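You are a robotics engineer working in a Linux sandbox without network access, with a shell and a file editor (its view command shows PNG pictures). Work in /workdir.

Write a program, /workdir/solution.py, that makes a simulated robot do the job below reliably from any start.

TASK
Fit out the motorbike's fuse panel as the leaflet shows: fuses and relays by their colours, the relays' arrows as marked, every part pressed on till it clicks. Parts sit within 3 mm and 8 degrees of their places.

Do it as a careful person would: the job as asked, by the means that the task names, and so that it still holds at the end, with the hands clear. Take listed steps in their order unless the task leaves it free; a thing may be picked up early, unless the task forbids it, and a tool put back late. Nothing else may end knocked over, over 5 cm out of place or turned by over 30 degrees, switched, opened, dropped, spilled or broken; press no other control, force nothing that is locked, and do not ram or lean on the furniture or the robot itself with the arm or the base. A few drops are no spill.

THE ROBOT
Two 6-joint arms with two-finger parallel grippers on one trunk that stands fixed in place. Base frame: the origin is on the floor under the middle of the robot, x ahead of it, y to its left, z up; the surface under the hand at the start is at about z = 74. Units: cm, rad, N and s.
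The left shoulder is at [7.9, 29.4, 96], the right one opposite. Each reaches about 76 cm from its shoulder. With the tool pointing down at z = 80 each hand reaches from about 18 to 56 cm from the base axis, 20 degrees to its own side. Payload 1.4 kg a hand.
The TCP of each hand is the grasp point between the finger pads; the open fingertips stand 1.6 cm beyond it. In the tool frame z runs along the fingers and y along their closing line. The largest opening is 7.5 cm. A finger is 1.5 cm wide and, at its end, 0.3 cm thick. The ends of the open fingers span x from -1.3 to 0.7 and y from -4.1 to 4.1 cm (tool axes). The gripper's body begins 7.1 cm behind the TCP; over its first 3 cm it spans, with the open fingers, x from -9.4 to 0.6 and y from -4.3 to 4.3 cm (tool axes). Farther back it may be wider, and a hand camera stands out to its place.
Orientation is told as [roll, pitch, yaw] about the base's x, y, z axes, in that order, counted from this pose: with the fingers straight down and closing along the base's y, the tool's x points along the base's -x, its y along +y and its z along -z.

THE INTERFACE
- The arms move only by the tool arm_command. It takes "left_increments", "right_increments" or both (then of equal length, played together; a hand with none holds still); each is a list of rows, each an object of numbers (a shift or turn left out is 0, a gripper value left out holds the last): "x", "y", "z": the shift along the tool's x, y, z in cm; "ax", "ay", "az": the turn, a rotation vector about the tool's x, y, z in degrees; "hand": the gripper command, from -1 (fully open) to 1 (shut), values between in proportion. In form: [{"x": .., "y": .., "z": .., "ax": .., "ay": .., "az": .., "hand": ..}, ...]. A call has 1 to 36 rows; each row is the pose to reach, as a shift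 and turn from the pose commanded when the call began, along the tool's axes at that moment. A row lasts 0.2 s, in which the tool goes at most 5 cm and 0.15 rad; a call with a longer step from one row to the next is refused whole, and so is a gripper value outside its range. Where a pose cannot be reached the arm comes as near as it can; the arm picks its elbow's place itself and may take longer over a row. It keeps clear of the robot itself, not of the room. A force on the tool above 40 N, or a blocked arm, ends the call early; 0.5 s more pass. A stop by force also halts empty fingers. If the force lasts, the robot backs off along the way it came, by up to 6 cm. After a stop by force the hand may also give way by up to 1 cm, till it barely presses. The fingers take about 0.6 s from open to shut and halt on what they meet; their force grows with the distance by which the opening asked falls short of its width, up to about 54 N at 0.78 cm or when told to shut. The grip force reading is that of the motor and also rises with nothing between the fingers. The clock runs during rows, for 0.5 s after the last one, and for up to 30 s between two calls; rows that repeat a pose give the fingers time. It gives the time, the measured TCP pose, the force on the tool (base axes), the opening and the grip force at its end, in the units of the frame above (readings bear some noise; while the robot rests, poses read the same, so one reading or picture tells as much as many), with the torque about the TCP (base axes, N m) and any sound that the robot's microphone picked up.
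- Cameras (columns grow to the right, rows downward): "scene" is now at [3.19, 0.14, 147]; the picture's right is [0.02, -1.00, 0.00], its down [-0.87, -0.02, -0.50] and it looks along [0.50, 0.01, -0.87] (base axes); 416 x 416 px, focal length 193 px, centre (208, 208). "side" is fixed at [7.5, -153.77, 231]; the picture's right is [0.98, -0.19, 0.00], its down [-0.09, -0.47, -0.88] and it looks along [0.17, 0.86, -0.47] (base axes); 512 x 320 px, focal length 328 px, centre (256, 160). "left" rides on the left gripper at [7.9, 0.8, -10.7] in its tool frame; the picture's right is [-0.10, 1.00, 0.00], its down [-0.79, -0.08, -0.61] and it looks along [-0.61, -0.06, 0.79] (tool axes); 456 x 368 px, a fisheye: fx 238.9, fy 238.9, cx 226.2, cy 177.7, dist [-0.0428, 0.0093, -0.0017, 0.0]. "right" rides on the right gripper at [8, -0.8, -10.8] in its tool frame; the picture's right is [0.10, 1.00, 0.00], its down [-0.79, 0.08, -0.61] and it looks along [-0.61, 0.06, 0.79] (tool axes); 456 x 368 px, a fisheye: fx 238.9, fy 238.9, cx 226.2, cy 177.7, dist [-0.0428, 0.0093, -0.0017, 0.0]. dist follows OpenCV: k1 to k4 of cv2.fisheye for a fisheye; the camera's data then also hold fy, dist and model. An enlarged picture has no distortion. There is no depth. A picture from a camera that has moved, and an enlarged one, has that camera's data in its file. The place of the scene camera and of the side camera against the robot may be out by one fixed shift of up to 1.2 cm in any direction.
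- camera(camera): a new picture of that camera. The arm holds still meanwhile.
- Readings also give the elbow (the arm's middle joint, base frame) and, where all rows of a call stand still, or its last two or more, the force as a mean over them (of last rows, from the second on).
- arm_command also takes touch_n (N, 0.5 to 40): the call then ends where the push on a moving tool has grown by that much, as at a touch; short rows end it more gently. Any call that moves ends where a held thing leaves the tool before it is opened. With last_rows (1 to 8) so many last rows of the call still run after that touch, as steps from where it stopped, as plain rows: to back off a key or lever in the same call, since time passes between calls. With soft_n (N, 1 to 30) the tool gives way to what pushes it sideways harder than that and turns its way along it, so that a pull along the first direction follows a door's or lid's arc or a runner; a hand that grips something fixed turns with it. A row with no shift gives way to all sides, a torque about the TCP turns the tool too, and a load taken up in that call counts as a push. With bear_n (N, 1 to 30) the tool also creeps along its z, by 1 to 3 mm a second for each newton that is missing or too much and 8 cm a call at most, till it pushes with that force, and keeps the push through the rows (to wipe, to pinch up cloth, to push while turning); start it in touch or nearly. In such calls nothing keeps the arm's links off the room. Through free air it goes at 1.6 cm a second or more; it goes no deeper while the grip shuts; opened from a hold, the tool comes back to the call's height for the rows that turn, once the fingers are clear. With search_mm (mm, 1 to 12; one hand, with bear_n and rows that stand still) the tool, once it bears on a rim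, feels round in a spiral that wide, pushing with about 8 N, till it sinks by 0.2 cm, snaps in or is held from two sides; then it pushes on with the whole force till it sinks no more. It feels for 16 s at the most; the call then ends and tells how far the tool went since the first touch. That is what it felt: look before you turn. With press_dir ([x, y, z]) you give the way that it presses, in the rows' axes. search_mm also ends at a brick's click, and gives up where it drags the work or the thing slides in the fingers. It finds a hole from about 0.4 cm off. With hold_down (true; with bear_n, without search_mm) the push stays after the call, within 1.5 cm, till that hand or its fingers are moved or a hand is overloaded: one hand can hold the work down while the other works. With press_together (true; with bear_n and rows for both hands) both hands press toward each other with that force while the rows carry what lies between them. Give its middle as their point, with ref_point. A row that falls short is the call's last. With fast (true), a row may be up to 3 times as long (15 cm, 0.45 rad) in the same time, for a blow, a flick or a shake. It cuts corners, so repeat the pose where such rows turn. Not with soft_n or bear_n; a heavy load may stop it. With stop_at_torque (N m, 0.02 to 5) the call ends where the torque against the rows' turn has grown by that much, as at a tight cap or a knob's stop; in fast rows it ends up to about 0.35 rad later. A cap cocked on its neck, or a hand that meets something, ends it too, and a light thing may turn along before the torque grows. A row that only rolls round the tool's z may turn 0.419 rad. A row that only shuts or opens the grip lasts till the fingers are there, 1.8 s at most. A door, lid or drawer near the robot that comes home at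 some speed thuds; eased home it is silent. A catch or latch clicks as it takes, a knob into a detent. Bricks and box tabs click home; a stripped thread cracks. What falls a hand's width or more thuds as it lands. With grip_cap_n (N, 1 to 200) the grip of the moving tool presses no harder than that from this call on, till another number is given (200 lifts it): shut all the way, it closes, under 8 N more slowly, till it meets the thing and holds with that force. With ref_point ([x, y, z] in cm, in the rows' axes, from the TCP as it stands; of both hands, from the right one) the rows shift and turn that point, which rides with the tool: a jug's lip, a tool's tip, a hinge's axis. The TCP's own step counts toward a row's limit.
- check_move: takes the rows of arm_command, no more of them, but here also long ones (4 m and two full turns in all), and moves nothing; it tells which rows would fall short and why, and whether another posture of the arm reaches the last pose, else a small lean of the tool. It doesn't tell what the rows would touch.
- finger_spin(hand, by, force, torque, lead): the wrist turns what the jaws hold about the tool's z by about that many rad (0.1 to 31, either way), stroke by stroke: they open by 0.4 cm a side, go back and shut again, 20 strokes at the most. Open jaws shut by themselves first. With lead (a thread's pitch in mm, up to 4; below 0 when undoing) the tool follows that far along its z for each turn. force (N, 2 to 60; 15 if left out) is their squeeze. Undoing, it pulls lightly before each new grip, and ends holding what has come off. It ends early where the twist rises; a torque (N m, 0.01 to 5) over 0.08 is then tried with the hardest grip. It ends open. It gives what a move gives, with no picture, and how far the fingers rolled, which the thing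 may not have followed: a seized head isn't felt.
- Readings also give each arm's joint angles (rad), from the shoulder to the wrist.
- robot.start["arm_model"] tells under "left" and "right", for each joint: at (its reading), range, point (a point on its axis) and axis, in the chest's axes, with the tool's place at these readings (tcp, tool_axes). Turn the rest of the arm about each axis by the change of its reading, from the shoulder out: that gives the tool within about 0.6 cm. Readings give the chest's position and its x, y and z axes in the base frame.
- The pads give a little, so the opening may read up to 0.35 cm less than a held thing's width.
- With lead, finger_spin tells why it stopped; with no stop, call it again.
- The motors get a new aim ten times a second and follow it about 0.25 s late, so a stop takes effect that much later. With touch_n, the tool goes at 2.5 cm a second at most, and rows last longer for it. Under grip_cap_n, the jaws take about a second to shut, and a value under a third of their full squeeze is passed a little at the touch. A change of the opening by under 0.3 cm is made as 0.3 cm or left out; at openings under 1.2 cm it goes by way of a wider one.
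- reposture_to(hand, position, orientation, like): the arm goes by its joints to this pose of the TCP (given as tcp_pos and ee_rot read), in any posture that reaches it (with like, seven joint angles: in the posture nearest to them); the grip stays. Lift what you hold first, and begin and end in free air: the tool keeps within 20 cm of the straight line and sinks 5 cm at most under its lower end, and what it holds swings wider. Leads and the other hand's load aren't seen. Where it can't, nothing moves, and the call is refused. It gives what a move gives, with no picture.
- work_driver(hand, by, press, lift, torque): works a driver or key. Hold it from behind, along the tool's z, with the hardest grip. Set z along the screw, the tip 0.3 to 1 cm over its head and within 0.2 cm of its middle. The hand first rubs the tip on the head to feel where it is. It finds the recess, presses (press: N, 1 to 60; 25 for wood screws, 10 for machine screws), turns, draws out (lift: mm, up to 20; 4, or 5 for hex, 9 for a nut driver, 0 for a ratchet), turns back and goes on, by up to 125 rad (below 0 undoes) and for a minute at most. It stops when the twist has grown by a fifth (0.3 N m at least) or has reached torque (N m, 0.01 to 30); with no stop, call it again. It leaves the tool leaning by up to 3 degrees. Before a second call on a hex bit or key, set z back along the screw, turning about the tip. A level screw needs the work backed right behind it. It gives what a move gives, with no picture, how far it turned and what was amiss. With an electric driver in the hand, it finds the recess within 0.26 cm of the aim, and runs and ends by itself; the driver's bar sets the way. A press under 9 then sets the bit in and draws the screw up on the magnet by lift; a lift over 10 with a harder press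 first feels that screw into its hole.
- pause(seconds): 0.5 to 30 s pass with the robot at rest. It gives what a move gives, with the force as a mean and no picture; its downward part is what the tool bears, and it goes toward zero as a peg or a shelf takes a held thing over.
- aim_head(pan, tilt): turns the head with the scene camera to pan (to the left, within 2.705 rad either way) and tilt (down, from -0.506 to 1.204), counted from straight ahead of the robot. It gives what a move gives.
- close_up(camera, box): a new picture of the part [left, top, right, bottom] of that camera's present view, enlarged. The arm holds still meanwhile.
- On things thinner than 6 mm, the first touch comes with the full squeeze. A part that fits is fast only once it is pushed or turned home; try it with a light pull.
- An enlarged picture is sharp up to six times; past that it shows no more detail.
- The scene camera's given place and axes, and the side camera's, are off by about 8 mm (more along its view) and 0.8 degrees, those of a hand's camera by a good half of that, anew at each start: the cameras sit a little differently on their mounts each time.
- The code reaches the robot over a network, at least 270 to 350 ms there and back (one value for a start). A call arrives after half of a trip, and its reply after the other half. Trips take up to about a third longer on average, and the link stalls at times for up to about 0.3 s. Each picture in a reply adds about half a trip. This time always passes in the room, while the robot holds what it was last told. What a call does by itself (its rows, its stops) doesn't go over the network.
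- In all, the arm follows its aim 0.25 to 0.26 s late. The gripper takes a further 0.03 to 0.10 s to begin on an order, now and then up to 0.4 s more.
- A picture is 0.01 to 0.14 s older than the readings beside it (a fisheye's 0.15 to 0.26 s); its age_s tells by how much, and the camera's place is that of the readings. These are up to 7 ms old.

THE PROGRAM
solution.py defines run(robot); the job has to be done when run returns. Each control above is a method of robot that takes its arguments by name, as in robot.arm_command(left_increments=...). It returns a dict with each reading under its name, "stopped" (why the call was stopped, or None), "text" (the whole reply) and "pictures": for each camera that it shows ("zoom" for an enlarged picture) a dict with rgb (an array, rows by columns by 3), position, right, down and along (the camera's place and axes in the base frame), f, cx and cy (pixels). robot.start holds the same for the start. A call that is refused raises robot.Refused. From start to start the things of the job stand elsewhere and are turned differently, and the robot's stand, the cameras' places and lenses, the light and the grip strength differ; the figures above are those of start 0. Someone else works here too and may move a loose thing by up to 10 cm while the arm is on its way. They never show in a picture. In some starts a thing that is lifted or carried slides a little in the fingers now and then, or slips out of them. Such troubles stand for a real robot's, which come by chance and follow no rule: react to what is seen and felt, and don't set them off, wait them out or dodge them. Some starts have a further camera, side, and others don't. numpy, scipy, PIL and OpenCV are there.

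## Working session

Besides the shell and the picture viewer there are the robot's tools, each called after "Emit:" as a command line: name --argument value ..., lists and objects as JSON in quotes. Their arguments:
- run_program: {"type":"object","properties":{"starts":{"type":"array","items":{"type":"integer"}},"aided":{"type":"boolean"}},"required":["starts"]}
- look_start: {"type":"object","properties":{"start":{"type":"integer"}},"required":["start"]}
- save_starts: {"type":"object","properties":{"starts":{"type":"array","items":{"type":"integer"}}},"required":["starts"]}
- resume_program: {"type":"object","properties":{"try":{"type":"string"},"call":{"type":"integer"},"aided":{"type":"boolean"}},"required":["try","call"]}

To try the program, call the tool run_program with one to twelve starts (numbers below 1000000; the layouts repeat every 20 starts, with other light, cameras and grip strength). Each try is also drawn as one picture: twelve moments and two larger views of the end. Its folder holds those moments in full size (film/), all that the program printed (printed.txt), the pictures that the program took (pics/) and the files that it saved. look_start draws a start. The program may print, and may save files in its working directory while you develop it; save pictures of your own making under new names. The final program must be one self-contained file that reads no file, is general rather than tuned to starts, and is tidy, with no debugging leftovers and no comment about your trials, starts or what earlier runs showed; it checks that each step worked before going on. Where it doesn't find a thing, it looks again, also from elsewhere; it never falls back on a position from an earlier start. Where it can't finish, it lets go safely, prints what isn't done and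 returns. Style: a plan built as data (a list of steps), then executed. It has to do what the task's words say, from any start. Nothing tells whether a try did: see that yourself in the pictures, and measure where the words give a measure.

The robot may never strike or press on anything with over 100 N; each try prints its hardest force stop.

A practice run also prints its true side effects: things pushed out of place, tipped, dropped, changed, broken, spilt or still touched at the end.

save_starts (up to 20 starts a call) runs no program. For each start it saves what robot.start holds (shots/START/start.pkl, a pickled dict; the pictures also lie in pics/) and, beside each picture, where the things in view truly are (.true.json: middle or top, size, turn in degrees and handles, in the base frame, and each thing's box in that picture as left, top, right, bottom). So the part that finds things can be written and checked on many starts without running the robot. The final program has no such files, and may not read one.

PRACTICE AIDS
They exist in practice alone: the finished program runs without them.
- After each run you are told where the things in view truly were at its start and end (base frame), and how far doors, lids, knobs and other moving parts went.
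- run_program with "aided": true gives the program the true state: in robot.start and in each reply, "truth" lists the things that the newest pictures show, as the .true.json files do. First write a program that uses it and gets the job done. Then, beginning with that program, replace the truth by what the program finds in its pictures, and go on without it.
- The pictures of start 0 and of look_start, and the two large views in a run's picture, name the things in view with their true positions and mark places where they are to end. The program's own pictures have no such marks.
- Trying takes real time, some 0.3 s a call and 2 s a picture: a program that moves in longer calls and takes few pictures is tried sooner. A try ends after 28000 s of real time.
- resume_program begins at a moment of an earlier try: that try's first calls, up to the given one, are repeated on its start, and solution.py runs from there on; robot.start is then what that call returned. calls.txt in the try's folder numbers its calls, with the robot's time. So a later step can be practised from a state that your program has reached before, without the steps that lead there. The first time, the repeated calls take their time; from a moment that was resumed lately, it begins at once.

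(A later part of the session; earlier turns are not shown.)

```bash
cd /workdir && cat src/e_arm.py src/f_parts.py
```

```text
# ---------------------------------------------------------------- the arms

AXES = np.array([EZ, EY, EY, EY, -EX, EZ])
LINKS = np.array([(2, 0, 0), (0, 0, 26.4), (0, 0, 25.2243), (0, 0, 7.4), (0, 0, 0), (4.4, 0, 16.63)])
LIMITS = np.array([(-2, 2), (-1.54, 2.06), (0.15, 2.8), (-1.296, 1.776), (-1.536, 1.536), (-2.06, 2.06)])
MASSES = ((1, 1.2, (0, 0, 13)), (2, 1.0, (0, 0, 12.6)), (3, 0.45, (0, 0, 3.7)), (4, 0.4, (0, 0, 0)), (6, 0.6, (-4, 0, -9)))
LIMBS = [(1, Shape([box((0, 0, 13), (10, 10, 36), 'hidden')])), (2, Shape([box((-2, 0, 12), (12, 9, 32), 'hidden')])),
         (3, Shape([box((0, 0, 4), (8, 8, 14), 'hidden')]))]
LIMB_BALLS = [(2, (-2, 0, z), 5.5) for z in (0, 6, 12, 18, 24)] + [(3, (0, 0, z), 4.2) for z in (1, 6)]
OPENING = 7.5
DOWN = pose(np.diag([-1, 1, -1]))


def frames(q):
    """The frames of the six joints and of the tool, in the shoulder's frame."""
    T, out = np.eye(4), []
    for i in range(6):
        out.append(T @ pose(rot(q[..., i, None] * AXES[i])))
        T = out[-1] @ shift(LINKS[i])
    return np.stack(out + [T], -3)


def joints(T):
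    """The joint angles for a pose of the tool in the shoulder's frame. The elbow's is 0 beyond reach."""
    wrist = apply(T, -LINKS[5])
    swing = np.arctan2(wrist[..., 1], wrist[..., 0])
    R = rot(-swing[..., None] * EZ) @ T[..., :3, :3]
    pitch = np.arctan2(R[..., 0, 2], R[..., 2, 2]) % (2 * np.pi)
    x, y = (np.cos(pitch) * R[..., 0, k] - np.sin(pitch) * R[..., 2, k] for k in (0, 1))
    upper, lower, short = LINKS[1:4, 2]
    out, up = norm(wrist[..., :2], axis=-1) - LINKS[0, 0] - short * np.sin(pitch), wrist[..., 2] - short * np.cos(pitch)
    elbow = np.arccos(np.clip((out ** 2 + up ** 2 - upper ** 2 - lower ** 2) / (2 * upper * lower), -1, 1))
    lift = np.arctan2(out, up) - np.arctan2(lower * np.sin(elbow), upper + lower * np.cos(elbow))
    return np.stack([swing, lift, elbow, pitch - lift - elbow, np.arcsin(np.clip(R[..., 1, 2], -1, 1)),
                     np.arctan2(-y, x)], -1)


def leeway(q):
    return np.minimum(q - LIMITS[:, 0], LIMITS[:, 1] - q).min(-1)


def torques(F, link, point, force):
    """What a force (N) at a point on one of the frames does to each joint (N m)."""
    axes = (F[..., :6, :3, :3] @ AXES[..., None])[..., 0]
    lever = apply(F[..., link, :, :], point)[..., None, :] - F[..., :6, :3, 3]
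    return (np.cross(lever, force) * axes).sum(-1) * (np.arange(6) <= link) / 100


def loads(q):
    F = frames(q)
    return sum(torques(F, link, point, -9.8 * mass * EZ) for link, mass, point in MASSES)


def aimed(yaw=0, lean=0, toward=0):
    """Fingers down and turned by yaw, then leaning so that they point toward a compass direction (degrees)."""
    yaw, lean, toward = np.broadcast_arrays(yaw, lean, toward)
    return turn(EZ, toward) @ turn(-EY, lean) @ turn(EZ, yaw - toward) @ DOWN


def camera_pose(picture):
    axes = np.array([picture[k] for k in ('right', 'down', 'along')]).T
    return pose(Rotation.from_matrix(axes).as_matrix(), picture['position'])


class Link:
    """The robot's controls, its newest readings and the sounds that it has heard."""

    def __init__(self, robot):
        self.robot, self.readings, self.heard = robot, robot.start, ''
        self.sizes = {name: np.array(p['rgb'].shape[1::-1]) for name, p in robot.start['pictures'].items()}

    def call(self, control, **arguments):
        try:
            reply = getattr(self.robot, control)(**arguments)
        except self.robot.Refused as refusal:
            raise Trouble(f'{control} was refused: {refusal}') from None
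        if 'left_tcp_pos' in reply:
            self.readings = reply
        self.heard += ''.join(line for line in reply['text'].splitlines() if line.startswith('heard'))
        return reply

    def close_up(self, camera, centre, half):
        size = self.sizes[camera]
        half = min(half, size.min() / 2)
        centre = np.clip(centre, half, size - half)
        corners = [int(round(v)) for v in (*(centre - half), *(centre + half))]
        return self.call('close_up', camera=camera, box=corners)['pictures']['zoom']


class Arm:
    """An arm whose readings are turned into true poses by errors that it learns from its sightings of the panel.

    The errors are a shift and turn of the shoulder, an offset and a sag for each joint, and a shift and turn of
    the tool. The tool's frame is that of the fingers as its camera sees them.
    """

    DOUBT = np.r_[[2.0] * 3, [0.06] * 3, [0.025] * 6, [0.008] * 6, [0.6] * 3, [0.02] * 3]

    def __init__(self, link, name):
        self.link, self.name, self.side = link, name, 1 if name == 'left' else -1
        self.shoulder = shift(np.add(link.readings['chest position'], (6, 30 * self.side, 0)))
        self.lens = link.readings['pictures'][name]
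        self.mount = self.eye = inv(self.shoulder @ self.read) @ camera_pose(self.lens)
        self.base, self.errors, self.sightings = self.shoulder, np.zeros(24), []
        self.gains, self.held, self.command = 1.0, None, self.read

    def reading(self, what):
        return self.link.readings[f'{self.name}_{what}']

    @property
    def read(self):
        R = Rotation.from_euler('xyz', self.reading('ee_rot')).as_matrix()
        return inv(self.shoulder) @ pose(R, self.reading('tcp_pos')) @ DOWN

    @property
    def q(self):
        return joints(self.read)

    @property
    def width(self):
        return self.reading('gripper_width')

    @property
    def force(self):
        return self.base[:3, :3] @ self.reading('contact_force')

    @property
    def pose(self):
        return self.frames(self.q)[6]

    def frames(self, q, errors=None):
        e = self.errors if errors is None else errors
        F = self.base @ twist(e[:6]) @ frames(q + e[6:12] + e[12:18] * loads(q))
        F[..., 6, :, :] = F[..., 6, :, :] @ twist(e[18:])
        return F

    def reach(self, T):
        """The readings of the joints at true poses of the tool, and how far they keep from their limits."""
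        e = self.errors
        true = joints(inv(self.base @ twist(e[:6])) @ T @ inv(twist(e[18:])))
        q = true - e[6:12] - e[12:18] * loads(true)
        return q, np.minimum(leeway(q), true[..., 2] - LIMITS[2, 0])

    def learn(self, view, fit):
        """Take in a fit of the panel and work out the errors anew."""
        seen = inv(view.camera) @ fit.T
        cov = inv(fit.info) + spread(0.05, 0.15, inv(seen) @ inv(self.eye))
        self.sightings.append((self.q, self.eye @ seen, np.linalg.cholesky(inv(cov)).T))
        q, seen, weight = (np.array(column) for column in zip(*self.sightings))

        def misfit(e):
            off = untwist(self.frames(q, e)[:, 6] @ seen)
            return np.r_[(weight @ off[..., None]).ravel(), e / self.DOUBT]

        self.errors = least_squares(misfit, self.errors, x_scale=self.DOUBT, loss='soft_l1', f_scale=3, max_nfev=12).x

    def things(self, q=None):
        """The arm's solids, as they may hide other things or stand in their way."""
        F = self.frames(self.q if q is None else q)
        return [(fingers_shape(self.width), F[6]), (WRIST, F[6])] + [(shape, F[k]) for k, shape in LIMBS]

    def room(self, q, things, balls=None):
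        """The gap between the arm and the things; the gripper counts as it is now unless its balls are given."""
        if balls is None:
            load = apply(self.held.belief.T, self.held.corners) if self.held else np.zeros((0, 3))
            balls = np.vstack([hand_balls(self.width), level(load, 0)])
        F = self.frames(q)
        limbs = np.stack([apply(F[..., k, :, :], point) for k, point, _ in LIMB_BALLS], -2)
        points = np.concatenate([apply(F[..., 6, :, :], balls[:, :3]), limbs], -2)
        return clearance(points, np.r_[balls[:, 3], [r for *_, r in LIMB_BALLS]], things)

    def play(self, steps):
        """Send steps, each a pose in the frame of the tool as commanded."""
        values = untwist(np.array(steps)) * np.repeat([1, 180 / np.pi], 3)
        rows = [dict(zip(('x', 'y', 'z', 'ax', 'ay', 'az'), row)) for row in values.tolist()]
        self.command = self.command @ steps[-1]
        stopped = self.link.call('arm_command', **{self.name + '_increments': rows})['stopped']
        if stopped:
            self.command = self.read
            raise Trouble(f'the {self.name} arm was stopped: {stopped}')

    def follow(self, path, pace=3.5):
        """Go through a list of joint angles, starting and ending gently."""
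        fine = np.vstack([np.linspace(a, b, 30) for a, b in zip(path, path[1:])])
        T = frames(fine)[:, 6]
        d = untwist(inv(T[:-1]) @ T[1:])
        rows = np.r_[0, np.cumsum(np.maximum(norm(d[:, :3], axis=1) / pace, norm(d[:, 3:], axis=1) / 0.125) + 1e-9)]
        speed = np.minimum(np.minimum(np.arange(1, int(rows[-1]) + 5), np.arange(int(rows[-1]) + 4, 0, -1)) / 3, 1)
        at = np.r_[0, np.cumsum(speed)] / speed.sum() * rows[-1]
        T = frames(np.array([np.interp(at, rows, column) for column in fine.T]).T)[:, 6]
        for i in range(0, len(T) - 1, 36):
            self.play(inv(T[i]) @ T[i + 1:i + 37])

    def route(self, q, things):
        """A list of joint angles that leads to q clear of the things."""
        ends = np.array([self.q, q])
        need = min(2.0, *(self.room(ends, things) - 0.15)) - 0.05
        lifted, margin = self.reach(shift(7 * EZ) @ self.frames(ends)[:, 6])
        a, b = np.where(margin[:, None] > 0, lifted, ends - (0, 0.15, 0, 0, 0, 0))
        noise = np.random.default_rng(0).normal(size=(80, 6)) * np.linspace(0.1, 0.7, 80)[:, None]
        middles = [m for m in (a + b) / 2 + noise - (0, 0.15, 0, 0, 0, 0) if leeway(m) > 0.05]
        for via in [[], [a], [b], [a, b]] + [way for m in middles for way in ([m], [a, m, b])]:
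            path = [ends[0], *via, q]
            fine = np.vstack([np.linspace(s, t, 3 + int(np.abs(s - t).max() / 0.04)) for s, t in zip(path, path[1:])])
            if self.room(fine, things).min() > need:
                return path
        raise Trouble(f'the {self.name} arm finds no clear way')

    def step(self, T, pace=1.5):
        """Move the command straight by a step in the tool's frame."""
        x = untwist(T)
        n = min(int(max(norm(x[:3]) / pace, norm(x[3:]) / 0.08)) + 1, 35)
        self.play(twist(x * np.minimum(np.arange(1, n + 2) / n, 1)[:, None]))

    def slide(self, T, pace=1.5):
        """Move the tool straight to a true pose."""
        self.step(inv(frames(self.reach(self.pose)[0])[6]) @ frames(self.reach(T)[0])[6], pace)

    def settle(self, T, within=0.08, about=(0, 0, 0), tries=5):
        """Correct the tool's pose until a point of the tool is where it should be."""
        for _ in range(tries):
            off = norm(apply(self.pose, about) - apply(T, about))
            if off < within and degrees_between(self.pose, T) < 0.5 + 4 * within:
                break
            self.slide(self.pose @ twist((1 if off > 0.3 else 0.7) * untwist(inv(self.pose) @ T)))

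    def grip(self, width, **options):
        row = {'hand': float(np.clip(1 - 2 * width / OPENING, -1, 1))}
        return self.link.call('arm_command', **{self.name + '_increments': [row]}, **options)

    def view(self, X, half, things=()):
        """A close-up of what lies within half (cm) of a point."""
        x = apply(inv(self.pose @ self.eye), X)
        angle = np.arctan2(norm(x[:2]), x[2])
        radius = self.lens['f'] * angle * np.polyval([*self.lens['dist'][::-1], 1], angle ** 2)
        centre = np.array([self.lens['cx'], self.lens['cy']]) + radius * unit(x[:2])
        picture = self.link.close_up(self.name, centre, max(self.lens['f'] * np.arctan(half / norm(x)), 30))
        view = View(picture, self.pose @ self.eye, self.gains)
        view.screens = self.things()[:2] + list(things)
        return view

    def standpoints(self, X, distance, turns, above=0.3):
        """Poses of the tool, turned as given, from which its camera sees a point above the fingers."""
        sight = apply(self.eye, distance * unit((0, -above, 1)))
        return shift(X) @ turns @ shift(-sight)


# ---------------------------------------------------------------- the parts and the ways to hold them

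def sides(yaw, width, breadth, height):
    """A pair of a part's side faces: their middle frame, their width apart and size, points on them, and a cost."""
    points = np.array(list(itertools.product(np.linspace(-0.5, 0.5, 13), [0], np.linspace(-0.5, 0.5, 13))))
    size = breadth, height, breadth if breadth > 0.45 else width
    return shift(height / 2 * EZ) @ turn(EZ, yaw), width, size, points * (breadth, 0, height), 0.0


def ends(shape, breadth, height):
    """A part's top and the tips of its blades, or the end of its plug, as a pair of faces."""
    tips = shape.points[shape.points[:, 2] < shape.low[2] + 0.01]
    points = tips[:, [0, 2, 1]] * (1, 0, 1) if len(tips) > 4 else sides(0, 0, breadth, height)[3]
    return shift(shape.middle[2] * EZ) @ turn(EX, 90), shape.high[2] - shape.low[2], (breadth, height, breadth), points, 1.0


class Grasps:
    """Poses of the tool in a part's frame, each with its opening and a cost that grows as the hold gets weaker.

    A way to grasp is a row of six: the number of a pair of faces, the lean about the closing line, how deep and how
    far aside the fingers take hold as shares of the faces, and the two angles by which they are askew.
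    """

    def __init__(self, *faces):
        self.faces = [(frame @ turn(EZ, flip), *rest) for frame, *rest in faces for flip in (0, 180)]
        ways = np.array(list(itertools.product(range(len(self.faces)), range(-180, 180, 15), (0.35, 0.5, 0.7, 0.92),
                                               np.linspace(-0.48, 0.48, 7), [0], [0])))
        self.firmest = [self.hold(face, ways[ways[:, 0] == k])[1].max() for k, face in enumerate(self.faces)]
        self.ways = ways[np.isfinite(self.at(ways)[2])]
        self.poses, self.widths, self.costs = self.at(self.ways)

    @staticmethod
    def hold(face, ways):
        """The poses for some ways on one pair of faces, how widely the pads bear, and how far from the middle."""
        frame, width, (breadth, height, reach), points, _ = face
        _, lean, depth, aside, roll, yaw = ways.T
        c, s = np.abs(np.cos(np.radians(lean))), np.abs(np.sin(np.radians(lean)))
        tip = np.c_[aside * (c * breadth + s * height) - FINGER[0, 1:3].mean(), 0 * c,
                    (depth - 0.5) * (c * height + s * reach) - TIP]
        G, pad = aimed(lean=lean) @ turn(EX, roll) @ turn(EZ, yaw) @ shift(tip), True
        for side in (-0.5, 0.5):
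            x, _, z = np.moveaxis(apply(inv(G), points + side * width * EY), -1, 0)
            a, b, _, _ = finger_section(z)
            pad &= (x > a) & (x < b) & (z < TIP) & (z > TIP - 2.6)
        share = pad / np.maximum(pad.sum(1, keepdims=True), 1)
        centre = share @ points
        return frame @ G, (share * norm(points - centre[:, None], axis=2)).sum(1), np.abs(centre[:, 0])

    def at(self, ways):
        poses, widths, costs = np.zeros((len(ways), 4, 4)), np.zeros(len(ways)), np.zeros(len(ways))
        for k in np.unique(ways[:, 0]).astype(int):
            i, face = ways[:, 0] == k, self.faces[k]
            poses[i], firm, off = self.hold(face, ways[i])
            firm /= self.firmest[k]
            widths[i], costs[i] = face[1], np.where(firm > 0.45, face[4] + 0.4 * off - np.log(firm + 1e-6), np.inf)
        return poses, widths, costs + (ways[:, 4:] ** 2).sum(1) / 150

    def by(self, arm, k):
        return arm, self.poses[k], self.widths[k]

    def best(self, cost, count):
        """The indices of the cheapest grasps, with few alike among them."""
        kinds = self.ways[:, :2] @ (360, 1)
        order = np.lexsort((cost, kinds))
        rank = np.arange(len(order)) - np.searchsorted(kinds[order], kinds[order])
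        order = order[np.argsort(cost[order] + 0.15 * rank)][:count]
        return order[np.isfinite(cost[order])]


class Part:
    """A part with its seat on the panel, and what is believed about its pose.

    The belief is told in the world while the part lies or sits, and in the tool's frame while a hand holds it.
    The entry is how far the part goes down from first meeting its socket.
    """

    def __init__(self, name, shape, paint, seat, entry, twins, rests, grasps):
        self.name, self.shape, self.paint, self.seat, self.entry = name, shape, paint, shift(seat), entry
        self.twins, self.grasps = turn(EZ, np.arange(twins) * 360 / twins), grasps
        self.rests = np.array([pose(Rotation.align_vectors([-EZ], [down])[0].as_matrix()) for down in rests])
        self.corners = np.unique(shape.points.round(3), axis=0)
        self.belief, self.hand, self.width, self.missed_at = None, None, 0.0, []
        self.entered = self.seated = False
        self.round = name == 'flasher can'
        self.arrow = np.zeros(4) if twins == 1 else None

    @property
    def pose(self):
        return self.hand.pose @ self.belief.T if self.hand else self.belief.T

    @property
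    def middle(self):
        return apply(self.pose, self.shape.middle)

    @property
    def gripped(self):
        return self.hand.width > 0.5 * self.width

    @property
    def thin(self):
        return self.shape.span < 2

    def opening(self, G):
        """How wide the fingers must be to pass over the part at a grasp."""
        return 2 * np.abs(apply(inv(G), self.corners)[..., 1]).max(-1)

    def before(self, G, gap):
        """The step back from a grasp that leaves a gap between the fingertips and the part."""
        overlap = np.minimum(TIP - apply(inv(G), self.corners)[..., 2].min(-1), 3.2)
        return shift(-(overlap + gap)[..., None] * EZ)

    def lying(self, X, yaws, rests=None):
        """Poses of the part around a point, resting in each of its ways."""
        turns = turn(EZ, np.asarray(yaws))[:, None] @ (self.rests if rests is None else rests)
        return (shift(X) @ turns @ shift(-self.shape.middle)).reshape(-1, 4, 4)

    def read_arrow(self, view):
        """Add what a view shows of a relay's arrow, and turn the belief the way that it most likely points."""
        if self.arrow is None:
            return
        face = level(np.array(list(itertools.product(np.linspace(-1.15, 1.15, 24), repeat=2))), self.shape.high[2])
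        X = apply(self.belief.T, face)
        sight = view.camera[:3, 3] - X
        u = view.project(X)
        seen = ~view.hidden(u, norm(sight, axis=1) - 0.2) & ((u > 0) & (u < view.size)).all(1)
        facing = unit(sight[0]) @ self.belief.T[:3, 2]
        if facing < 0.15 or seen.mean() < 0.4:
            return
        rgb = view.sample(u)[seen, 0]
        mark = rgb[:, 0] * (1 if self.paint == 'blue' else -1)
        turns = turn(EZ, np.arange(4) * 90)
        x, y, _ = np.moveaxis(apply(inv(turns), face[seen]), -1, 0)
        inside = (x < ARROW[1, 0]) & (np.abs(y) < ARROW[2, 1] * (x - ARROW[0, 0]) / (ARROW[1, 0] - ARROW[0, 0]))
        inside = inside - inside.mean(1, keepdims=True)
        match = unit(inside) @ (mark - mark.mean()) / np.hypot(norm(mark - mark.mean()), 3 * len(mark) ** 0.5)
        self.arrow += match * smooth(match.max(), 0.4, 0.7) * seen.mean()
        best = self.arrow.argmax()
        log('arrow', facing, seen.mean(), match, self.arrow)  # dbg
        self.belief, self.arrow = self.belief.moved(right=turns[best]), np.roll(self.arrow, -best)

    @property
    def arrow_known(self):
        return self.arrow is None or self.arrow[0] - self.arrow[1:].max() > 0.12


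def make_parts():
    can, unit_shape = flasher_shape(), ignition_shape()
    relay = Grasps(sides(0, 2.8, 2.8, 3.0), sides(90, 2.8, 2.8, 3.0), ends(relay_shape('blue'), 2.6, 2.6))
    fuse = Grasps(sides(0, 0.5, 1.85, 1.25), sides(90, 1.87, 0.5, 1.25), ends(fuse_shape('blue'), 1.2, 0.6))
    parts = [Part(f'{colour} relay', relay_shape(colour), colour, (3.6, y, TOP), 1.25, 1,
                  [EX, EY, -EX, -EY, -EZ, EZ], relay) for colour, y in RELAY_Y.items()]
    parts += [Part(f'{colour} fuse', fuse_shape(colour), colour, (BLOCK_AT[0], y, TOP + BLOCK_HEIGHT), 0.65, 2,
                   [EY, EX, -EZ, EZ], fuse) for colour, y in FUSE_Y.items()]
    parts += [Part('flasher can', can, 'metal', FLASHER_AT, 1.36, 2, [*level(circle(1, 8)[:4], 0), -EZ, EZ],
                   Grasps(*(sides(yaw, 3.0, 0.4, 3.3) for yaw in range(0, 180, 30)), ends(can, 2.2, 2.2))),
              Part('ignition unit', unit_shape, 'red', IGNITION_AT + 1.25 * EZ, 1.22, 2, [EX, EY, -EZ, EZ],
                   Grasps(sides(0, 5.6, 2.4, 3.6), sides(90, 2.42, 5.6, 3.6), ends(unit_shape, 1.2, 2.6))),
              Part('lid', lid_shape(), 'metal', BLOCK_AT, BLOCK_HEIGHT, 2, [-EZ], Grasps(sides(90, 3.45, 6, 2.4)))]
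    return {part.name: part for part in parts}
```

```bash
cd /workdir && cat src/g_bench.py src/h_survey.py
```

```text
# ---------------------------------------------------------------- the bench as the cameras find it

TABLE_HEIGHT = 74
TABLE = Shape([box((0, 0, -10), (300, 300, 20), 'hidden')])
SHELF = Shape([box((4.5, 0, 84.5), (25, 88, 5), 'hidden'), box((-2, 0, 120), (14, 14, 66), 'hidden')])


def balance(view, T):
    """The gains that make the panel's white and grey fittings neutral."""
    rgb, solid, _ = view.patches(PANEL, T, 120)
    grey = np.median(rgb[np.isin(PANEL.paint[solid], (PAINT['grey'], PAINT['white']))], 0)
    return grey.mean() / grey


class Bench:
    """Knows where the robot, the panel and the loose things are."""

    def __init__(self, robot):
        self.link = Link(robot)
        self.arms = [Arm(self.link, 'left'), Arm(self.link, 'right')]
        self.parts = make_parts()
        self.ground = [(TABLE, shift((TABLE_HEIGHT + 10) * EZ)), (SHELF, np.eye(4))]
        self.fixtures, self.head, self.lens, self.gains = {}, None, None, 1.0
        self.rng = np.random.default_rng(0)

    def other(self, arm):
        return self.arms[arm is self.arms[0]]

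    def things(self, arm=None, but=None, nor=None):
        """What an arm has to keep clear of, or with no arm named all that is on the table, but for up to two parts."""
        parts = [p for p in self.parts.values() if p.belief and p not in (but, nor) and (not p.hand or arm and p.hand is not arm)]
        return (self.ground + list(self.fixtures.values())
                + [(p.shape, p.pose) for p in parts] + (self.other(arm).things() if arm else []))

    def go(self, arm, T):
        """Take a hand to a pose by a clear way."""
        q, margin = arm.reach(T)
        if margin < 0:
            raise Trouble(f'the {arm.name} arm cannot reach its aim')
        arm.follow(arm.route(q, self.things(arm)), 2.5 if arm.held else 4.0)

    def park(self, *arms):
        for arm in arms:
            q = joints(shift((20, 26 * arm.side, 5)) @ aimed(50 * arm.side))
            if np.abs(arm.q - q).max() > 0.15:
                arm.follow(arm.route(q, self.things(arm)), 2.5 if arm.held else 4.0)

    def overview(self, points):
        """The head camera's view of some points, put together from close-ups."""
        X = apply(inv(self.head), points)
        u = np.clip(X[:, :2] / X[:, 2:] * self.lens['f'] + (self.lens['cx'], self.lens['cy']), 0, len(self.lens['rgb']))
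        lo, hi = u.min(0), u.max(0)
        width, height = hi - lo
        count = int(np.ceil(width / height - 0.3))
        half = max(height / 2, width / count / 2) + 1
        centres = np.linspace(lo[0] + half, hi[0] - half, count) if count > 1 else [lo[0] + width / 2]
        views = [View(self.link.close_up('scene', (x, lo[1] + height / 2), half), self.head, self.gains) for x in centres]
        whole = views[0]
        for view in views[1:]:
            scale = whole.f / view.f
            place = np.c_[np.eye(2) * scale, whole.c - view.c * scale]
            size = np.array([int(place[0, 2] + view.size[0] * scale), whole.size[1]])
            rgb = cv2.warpAffine(view.rgb, place, size.tolist(), borderMode=cv2.BORDER_REPLICATE)
            rgb[:, :whole.size[0] - 2] = whole.rgb[:, :-2]
            whole = whole.but(rgb=rgb, size=size)
        return whole

    def find_panel(self):
        """Find the panel with the head camera and make its frame the world's."""
        self.park(*self.arms)
        for pan, tilt, centre in ((0.08, 1.0, (50, 7)), (0.4, 1.0, (45, 30)), (-0.3, 1.0, (45, -18))):
            self.link.call('aim_head', pan=pan, tilt=tilt)
            self.lens = self.link.call('camera', camera='scene')['pictures']['scene']
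            self.head, around = camera_pose(self.lens), shift((*centre, TABLE_HEIGHT))
            view = self.overview(apply(around, level(SQUARE * 28, 0)))
            doubt = spread((5, 5, 1.2), (1, 1, 6))
            guesses = candidates(view, PANEL, around @ turn(EZ, np.arange(-24, 25, 6)), 20, 3, 80)
            T = max((Fit(view, PANEL, T, doubt, 8) for _, T in guesses), key=lambda fit: fit.score).T
            view = self.overview(apply(T, PANEL.points))
            fit = best_fit(view, PANEL, T, doubt, 1.0)
            log('panel', fit.score, deg(fit.T)); show('panel', view, (PANEL, fit.T))  # dbg
            if fit.score > 0.4:
                self.gains, world = balance(view, fit.T), inv(fit.T)
                self.head = world @ self.head
                self.ground = [(TABLE, np.eye(4)), (SHELF, world), (PANEL, np.eye(4))]
                for arm in self.arms:
                    arm.base = world @ arm.shoulder
                return
        raise Trouble('the fuse panel is not in view')

    def sight_panel(self, arm, radius):
        """Fit the panel in a picture of a hand's camera and let the arm learn from it."""
        view = arm.view(PANEL.middle, 12 + radius / 2, self.things(arm)[3:])
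        doubt = spread(radius, 1.5 * radius)
        guesses = candidates(view, PANEL, turn(EZ, radius * np.array([-1.2, 0, 1.2])), radius, 2, 90) if radius > 1 else []
        fits = [Fit(view, PANEL, T, doubt, 26, spacing=9) for _, T in [*guesses, (0, np.eye(4))]]
        fit = max(fits, key=lambda fit: fit.score)
        log('sight', arm.name, np.array([f.score for f in fits]), deg(fit.T)); show('sight', view, (PANEL, fit.T))  # dbg
        if fit.score > 0.45:
            if not arm.sightings:
                arm.gains = balance(view, fit.T)
            arm.learn(view, fit)

    def sight_fingers(self, arm):
        """Find where the hand's camera sits against its fingers."""
        belief = Belief(np.eye(4), spread(0.5, 0.6, arm.mount))
        for width, radius in ((5.0, 1.2), (1.5, 0.5)):
            arm.grip(width)
            view = arm.view(apply(arm.pose, (-1.5, 0, -1)), 5).but(camera=arm.eye, screens=[])
            belief, fit = belief.after(view, fingers_shape(arm.width), radius, 0.01, 0.1)
            log('fingers', arm.name, fit.score, deg(belief.T)); show('fingers', view, (fingers_shape(arm.width), fit.T))  # dbg
            if fit.score < 0.3:
                return False
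        arm.eye = inv(belief.T) @ arm.eye
        arm.errors[18:] = untwist(belief.T)
        return True

    def calibrate(self, arm):
        """Learn an arm's errors from pictures of its fingers and of the panel."""
        self.park(self.other(arm))
        rng = np.random.default_rng(1)
        turns = aimed(rng.uniform(-130, 130, 1500), rng.uniform(0, 75, 1500), rng.uniform(-180, 180, 1500))
        poses = arm.standpoints(PANEL.middle, 27, turns, 0.35)
        q, margin = arm.reach(poses)
        q = q[(margin > 0.15) & (poses[:, 2, 3] > 13) & ((poses @ arm.eye)[:, 2, 2] < -0.55)]
        q = q[arm.room(q, [(shape, shift(4 * EZ - 3 * EX) @ T) for shape, T in self.things(arm)]) > 2.5]
        chosen = [q[np.argmax((arm.frames(q)[:, 6] @ arm.eye)[:, 2, 3])]]
        while len(chosen) < 8:
            chosen.append(q[np.argmax(norm((q[:, None] - chosen) * (2, 2, 1.5, 1, 1, 0.6), axis=2).min(1))])
        for spot in ((-12, 8 * arm.side, 16), (-16, 20, 16), (-10, -14, 18), (-16, 0, 22)):
            self.go(arm, shift(spot) @ aimed(-20 * arm.side, 15, -25 * arm.side))
            if self.sight_fingers(arm):
                break
        else:
            raise Trouble(f'the {arm.name} camera does not make out its fingers')
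        while chosen:
            q = chosen.pop(np.argmin(np.abs(arm.q - chosen).max(1)) if arm.sightings else 0)
            arm.follow(arm.route(q, self.things(arm)))
            self.link.call('pause', seconds=0.5)
            self.sight_panel(arm, (5.0, 3.0, 2.0)[min(len(arm.sightings), 2)])
        if len(arm.sightings) < 5:
            raise Trouble(f'the {arm.name} camera does not make out the panel')


# ---------------------------------------------------------------- finding the loose things

WORK_AREA = level(SQUARE * (26, 37) + (-1, 7), 0)
LOOKALIKES = {'white relay': ['flasher can'], 'flasher can': ['white relay']}
UPRIGHT = spread((1.5, 1.5, 0.25), (0.5, 0.5, 8))


def greenness(view):
    """How much each pixel has the table's colour."""
    green = chroma(view.rgb) @ HUE[PAINT['green']]
    u = view.project(level(np.mgrid[-22:14, -24:30].reshape(2, -1).T, 0)).round().astype(int)
    x, y = u[((u >= 0) & (u < view.size)).all(1)].T
    return smooth(green / max(np.percentile(green[y, x], 75) if len(x) else 0, 0.02), 0.3, 0.75)


def find_leaflet(view):
    """The leaflet's pose, by the line along which its white foot meets the table."""
    light = view.rgb.mean(2) / np.median(view.rgb)
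    green = greenness(view)
    cues = view.but(rgb=np.dstack([green, (1 - green) * smooth(light, 0.9, 1.3)]).astype(np.float32))
    poses = (shift(np.arange(9, 30, 0.15)[:, None, None] * EX) @ turn(EZ, np.arange(-30, 30, 0.7))).reshape(-1, 4, 4)
    along = np.arange(-32, 32.5, 0.5)
    table, paper = (cues.sample(view.project(apply(poses, along[:, None] * EY + offset))) for offset in (-0.4 * EX, 0.4 * EZ))
    foot = (table[..., 0] - table[..., 1]).clip(0) * paper[..., 1]
    best = foot.sum(1).argmax()
    sums = np.convolve(foot[best], np.ones(int(4 * LEAFLET.high[1])), 'same')
    log('leaflet', sums.max(), deg(poses[best]), along[sums.argmax()])  # dbg
    return poses[best] @ shift(along[sums.argmax()] * EY)


def unexplained(view, paint):
    """A view of how much each pixel looks like a paint where no known thing would."""
    c, light = chroma(view.rgb), view.rgb.mean(2)
    if paint in VIVID:
        cue, alike = smooth(c @ HUE[paint], 0.08, 0.18) * ((c @ HUE[VIVID].T).argmax(2) == VIVID.index(paint)), [paint]
    else:
        green, table = greenness(view), np.zeros(light.shape, np.uint8)
        surely = cv2.erode((green > 0.9).astype(np.uint8), np.ones((9, 9)))
        cv2.fillConvexPoly(table, cv2.convexHull(cv2.findNonZero(surely)) if surely.any() else view.size * (SQUARE > 0), 1)
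        cue = table * (1 - green) * (1 - smooth(norm(c, axis=2), 0.06, 0.12)) * smooth(light / np.median(light), 0.3, 1.3)
        alike = [PAINT[name] for name in ('white', 'grey', 'metal')]
    known = np.zeros(light.shape, np.uint8)
    for shape, T in view.screens[2:]:
        for ends, name, *_ in shape.solids:
            X = apply(inv(view.camera) @ T, ends.reshape(-1, 3))
            if X[:, 2].min() > 1 and (PAINT[name] in alike or name == 'hidden' and shape is not PANEL):
                cv2.fillConvexPoly(known, cv2.convexHull(view.pixel(X).round().astype(np.int32)), 2)
            elif shape is PANEL and name == 'dark' and paint not in VIVID:
                cv2.fillConvexPoly(known, cv2.convexHull(view.pixel(X).round().astype(np.int32)), 1)
    known = cv2.dilate(known, np.ones((5, 5)))
    cue *= np.choose(known, [1, smooth(light / np.median(light), 0.9, 1.3), 0])
    cv2.imwrite('/tmp/cue%d.png' % paint, 255 * cue) if VERBOSE else 0  # dbg
    return view.but(rgb=np.dstack([cue] * 3).astype(np.float32))


def likely_places(cues, shape, count):
    """The points at which the strongest patches of a shape's size would lie."""
    size = min(shape.span, 3) * cues.f / cues.camera[2, 3] / 2.5
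    blob = cv2.GaussianBlur(cues.rgb[..., 0], (0, 0), size)
    y, x = np.nonzero((blob == cv2.dilate(blob, np.ones((int(3 * size) | 1,) * 2))) & (blob > 0.04))
    eye, rays = cues.camera[:3, 3], cues.ray(np.c_[x, y][np.argsort(-blob[y, x])]) @ cues.camera[:3, :3].T
    depth = np.min([thing.cast(apply(inv(T), eye), rays @ T[:3, :3])[0] for thing, T in cues.screens], 0)
    X = eye + rays * (np.minimum(depth, 200) + (shape.high - shape.low).min() / 2 / rays[:, 2])[:, None]
    return X[(X[:, 2] < 8) & (np.abs(X[:, :2] - (-1, 9)) < (28, 40)).all(1)][:count]


class Surveyor(Bench):
    """Keeps track of the fixtures and the parts with the head camera, and with the hands' where that fails."""

    def screened(self, view, arm=None):
        """A view of the head or of an arm, with all known things as its screens."""
        arms = self.other(arm).things() + arm.things()[:2] if arm else self.arms[0].things() + self.arms[1].things()
        return view.but(screens=self.things() + arms)

    def find_fixtures(self, view):
        self.fixtures['leaflet'] = LEAFLET, find_leaflet(view)
        for name, (shape, around, radius) in FIXTURES.items():
            old = self.fixtures.pop(name, None)
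            clear = self.screened(view)
            if not old or recognise(clear, shape, [(0, old[1])], spread(0.1, 0.5))[0] < 0.35:
                poses = shift((*around, 0)) @ turn(EZ, np.arange(-45, 46, 3))
                score, T = recognise(clear, shape, candidates(clear, shape, poses, radius, 4, 4 * shape.span + 30), UPRIGHT)
                log('fixture', name, score, deg(T))  # dbg
                old = (shape, shift(-T[2, 3] * EZ) @ T) if score > 0.2 else old
            if old:
                self.fixtures[name] = old

    def spot(self, view, part, least, arm=None):
        """Search a view for a part."""
        view, doubt = self.screened(view, arm), spread(0.6, 10, shift(part.shape.middle))
        cues = unexplained(view, part.shape.paint[0])
        for X in likely_places(cues, part.shape, 5):
            guesses = candidates(view, part.shape, part.lying(X, range(0, 360, 18)), 0.5 + part.shape.span / 2, 3, 40)
            score, T = recognise(view, part.shape, guesses, doubt)
            cover = cues.patches(part.shape, T)[0].mean() if score else 0
            score *= smooth(cover, 0, 0.4) * 0.6 ** sum(norm(X - place) < 2.5 for place in part.missed_at)
            log('  place', part.name, X, score, cover, T[:3, 2]) if VERBOSE and score > .05 else 0  # dbg
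            if score > least:
                least, part.belief = score, Belief(T, doubt)
        log('spot', part.name, least, part.middle if part.belief else None)  # dbg

    def survey(self, wanted=None):
        """Bring what is known of the loose things up to date with the head camera."""
        self.park(*self.arms)
        view = self.overview(WORK_AREA)
        self.find_fixtures(view)
        loose = [part for part in self.parts.values() if not part.seated and not part.hand]
        for part in [part for part in loose if part.belief]:
            old, part.belief = part.belief, None
            if recognise(self.screened(view), part.shape, [(0, old.T)], spread(0.25, 2, shift(part.shape.middle)))[0] > 0.3:
                part.belief = old
        loose.sort(key=lambda part: (part.shape.paint[0] not in VIVID, part.round, -part.shape.span))
        for least, part in itertools.product((0.5, 0.12), loose):
            if not part.belief:
                self.spot(view, part, 0.12 if part is wanted else least)
        show('survey', view, *self.things()[3:], gains=self.gains)  # dbg

    def stand(self, X, arms, toward=EZ, distances=(17, 22, 28), but=None, beside=None):
        """Bring one of the arms to where its camera sees a point, from about one of the given directions.

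        The other arm is parked, unless the view is taken beside it.
        """
        turns = aimed(*(self.rng.uniform(lo, hi, 2500) for lo, hi in ((-150, 150), (0, 85), (-180, 180))))
        options, others = [], beside.things() if beside else []
        for arm, distance in itertools.product(arms, distances):
            poses = arm.standpoints(X, distance, turns)
            q, margin = arm.reach(poses)
            eyes = (poses @ arm.eye)[:, :3, 3]
            astray = norm(unit(eyes - X)[:, None] - unit(toward).reshape(-1, 3), axis=2).min(1)
            cost = (6 * astray ** 2 + shortfall(margin, 0.08, 0.4) + distance / 7 + 0.25 * np.abs(q - arm.q).max(1)
                    + 0.6 * poses[:, 2, 2] + norm(X[:2] - arm.base[:2, 3]) / 15)
            i = np.argsort(cost)[:min(300, np.isfinite(cost).sum())]
            cost[i] += shortfall(arm.room(q[i], self.things() + others), 2.0, 3.0)
            cost[i] += 4 * blocked(X, unit(eyes[i] - X), distance, self.things(but=but) + others)
            options += [(cost[k], arm, poses[k]) for k in i if np.isfinite(cost[k])]
        if not options:
            raise Trouble('no hand can get a view')
        _, arm, T = min(options, key=lambda option: option[0])
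        if not beside:
            self.park(self.other(arm))
        self.go(arm, T)
        self.link.call('pause', seconds=0.5)
        return arm

    def locate(self, part):
        """Find a part with the head camera, or else with the hands' cameras from above and behind what may hide it."""
        self.survey(part)
        for x, y in ((8, 14), (-12, 18), (-16, -8), (8, -12), (-4, 0), (-10, 36)):
            if part.belief:
                return
            X = np.array([x, y, 0.0]) + self.rng.uniform(-2, 2, 3) * (1, 1, 0)
            arm = self.stand(X, self.arms, EZ + 0.15 * EX, (32, 38))
            view = arm.view(X, 15)
            self.spot(view, part, 0.15, arm)
            show('search', view, *self.things()[3:])  # dbg
        if not part.belief:
            raise Trouble(f'the {part.name} is nowhere to be seen')

    def examine(self, part):
        """Look closely at a part and at what is near it, from two or three sides, to learn how they lie."""
        X = part.middle
        arm = self.stand(X, self.arms, but=part)
        views = [arm.view(X, part.shape.span + 2, self.things(arm, part)[2:])]
        score, T = self.identify(views[0], part, X, 1.8, 0.6)
        show('examine', views[0], (part.shape, T))  # dbg
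        for rival in [self.parts[name] for name in LOOKALIKES.get(part.name, ())]:
            if score < 0.7 and not rival.seated:
                other, S = self.identify(views[0].but(screens=self.things(arm, part, rival)[2:]), rival, X, 1.8, 0.6)
                if other > max(score, 0.4):
                    score, rival.belief = 0, Belief(S, spread(0.6, 5))
        if score > 0.2:
            part.belief, part.arrow = Belief(T, spread(0.6, 5)), None if part.arrow is None else np.zeros(4)
            part.read_arrow(views[0])
            self.examine_neighbours(arm, part)
            score = self.confirm(arm, part, views)
        if score < 0.3:
            part.missed_at.append(X)
            part.belief = None
            raise Trouble(f'the {part.name} is not where it was seen')

    def confirm(self, arm, part, views):
        """Take views from other sides till they agree on how a part lies, and tell how well they do."""
        guesses, top = [(part.pose, views[0])], part.pose[:3, 2]
        side = top if not part.arrow_known and abs(top[2]) < 0.8 else (part.middle - views[0].camera[:3, 3]) * (1, 1, 0)
        for sides in (unit(side), np.outer((1, -1), np.cross(EZ, unit(side)))):
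            self.stand(part.middle, [arm], sides + 1.2 * EZ, but=part)
            views.append(arm.view(part.middle, part.shape.span + 1.5, self.things(arm, part)[2:]))
            guesses.append((self.identify(views[-1], part, part.middle, 1.0, 0.6)[1], views[-1]))
            trials = [consensus([own] + [view for view in views if view is not own], part.shape, T) for T, own in guesses]
            score, part.belief = max(trials, key=lambda trial: trial[0])
            part.arrow = None if part.arrow is None else np.zeros(4)
            for view in views:
                part.read_arrow(view)
            log('confirm', part.name, np.array([t[0] for t in trials]), part.middle, part.pose[:3, 2]); show('confirm', views[-1], (part.shape, part.pose))  # dbg
            if score > 0.55:
                break
        return score

    @staticmethod
    def identify(view, part, X, radius, enough):
        """The score and pose of a part near a point: at rest in one of its ways or, if none fits well enough, leaning."""
        doubt = spread(0.8, 11, shift(part.shape.middle))
        best = recognise(view, part.shape, candidates(view, part.shape, part.lying(X, range(0, 360, 12)), radius, 8), doubt)
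        log('identify', part.name, best[0], best[1][:3, 2])  # dbg
        if best[0] < enough:
            leaning = part.lying(X, [0], pose(Rotation.random(1200, np.random.default_rng(3)).as_matrix()))
            other = recognise(view, part.shape, candidates(view, part.shape, leaning, radius, 12), doubt)
            log('  leaning', other[0], other[1][:3, 2])  # dbg
            best = other if other[0] > best[0] + 0.03 else best
        score, T = best
        sight, lowest = apply(T, part.shape.middle) - view.camera[:3, 3], apply(T, part.corners)[:, 2].min()
        return score, shift(-sight * lowest / sight[2] * (lowest < 0.45)) @ T

    def examine_neighbours(self, arm, part):
        X, reach = part.middle[None], [part.shape.span + 5]
        stands = [name for name in FIXTURES if name in self.fixtures
                  and self.fixtures[name][0].gap(apply(inv(self.fixtures[name][1]), X), reach) < reach]
        parts = [p for p in self.parts.values() if p.belief and not p.seated and p is not part
                 and p.shape.gap(apply(inv(p.pose), X), reach) < reach]
        if stands or parts:
            view = arm.view(part.middle, reach[0] + 4)
            for other in parts:
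                clear = view.but(screens=view.screens + self.things(arm, other)[2:])
                score, T = self.identify(clear, other, other.middle, 1.2, 0.4)
                other.belief = Belief(T, spread(0.6, 5)) if score > 0.25 else other.belief
            for name in stands:
                shape, T = self.fixtures.pop(name)
                fit = best_fit(self.screened(view, arm), shape, T, spread((0.4, 0.4, 0.03), (0.1, 0.1, 1.5)), 0.6)
                log('stand', name, fit.score, deg(inv(T) @ fit.T))  # dbg
                self.fixtures[name] = shape, fit.T if fit.score > 0.35 else T
            show('neighbours', view, *self.things()[3:])  # dbg

    def look(self, arm, part, radius, doubt=0.12):
        """Check with a hand's camera that a part lies where it is believed to, and refine that belief."""
        view = arm.view(part.middle, part.shape.span + radius + 0.4, self.things(arm, part)[2:])
        prior = part.belief.moved(more=spread(doubt, 0.6, shift(part.shape.middle)))
        belief, fit = prior.after(view, part.shape, radius, 0.04)
        log('look', part.name, fit.score, int(fit.length), agreement(view, part.shape, fit.T), apply(belief.T, part.shape.middle), deg(inv(part.belief.T) @ belief.T)); show('look', view, (part.shape, fit.T))  # dbg
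        if fit.score * agreement(view, part.shape, fit.T) < 0.2:
            raise Trouble(f'the {part.name} is not where it was seen')
        part.belief = belief
        part.read_arrow(view)
```

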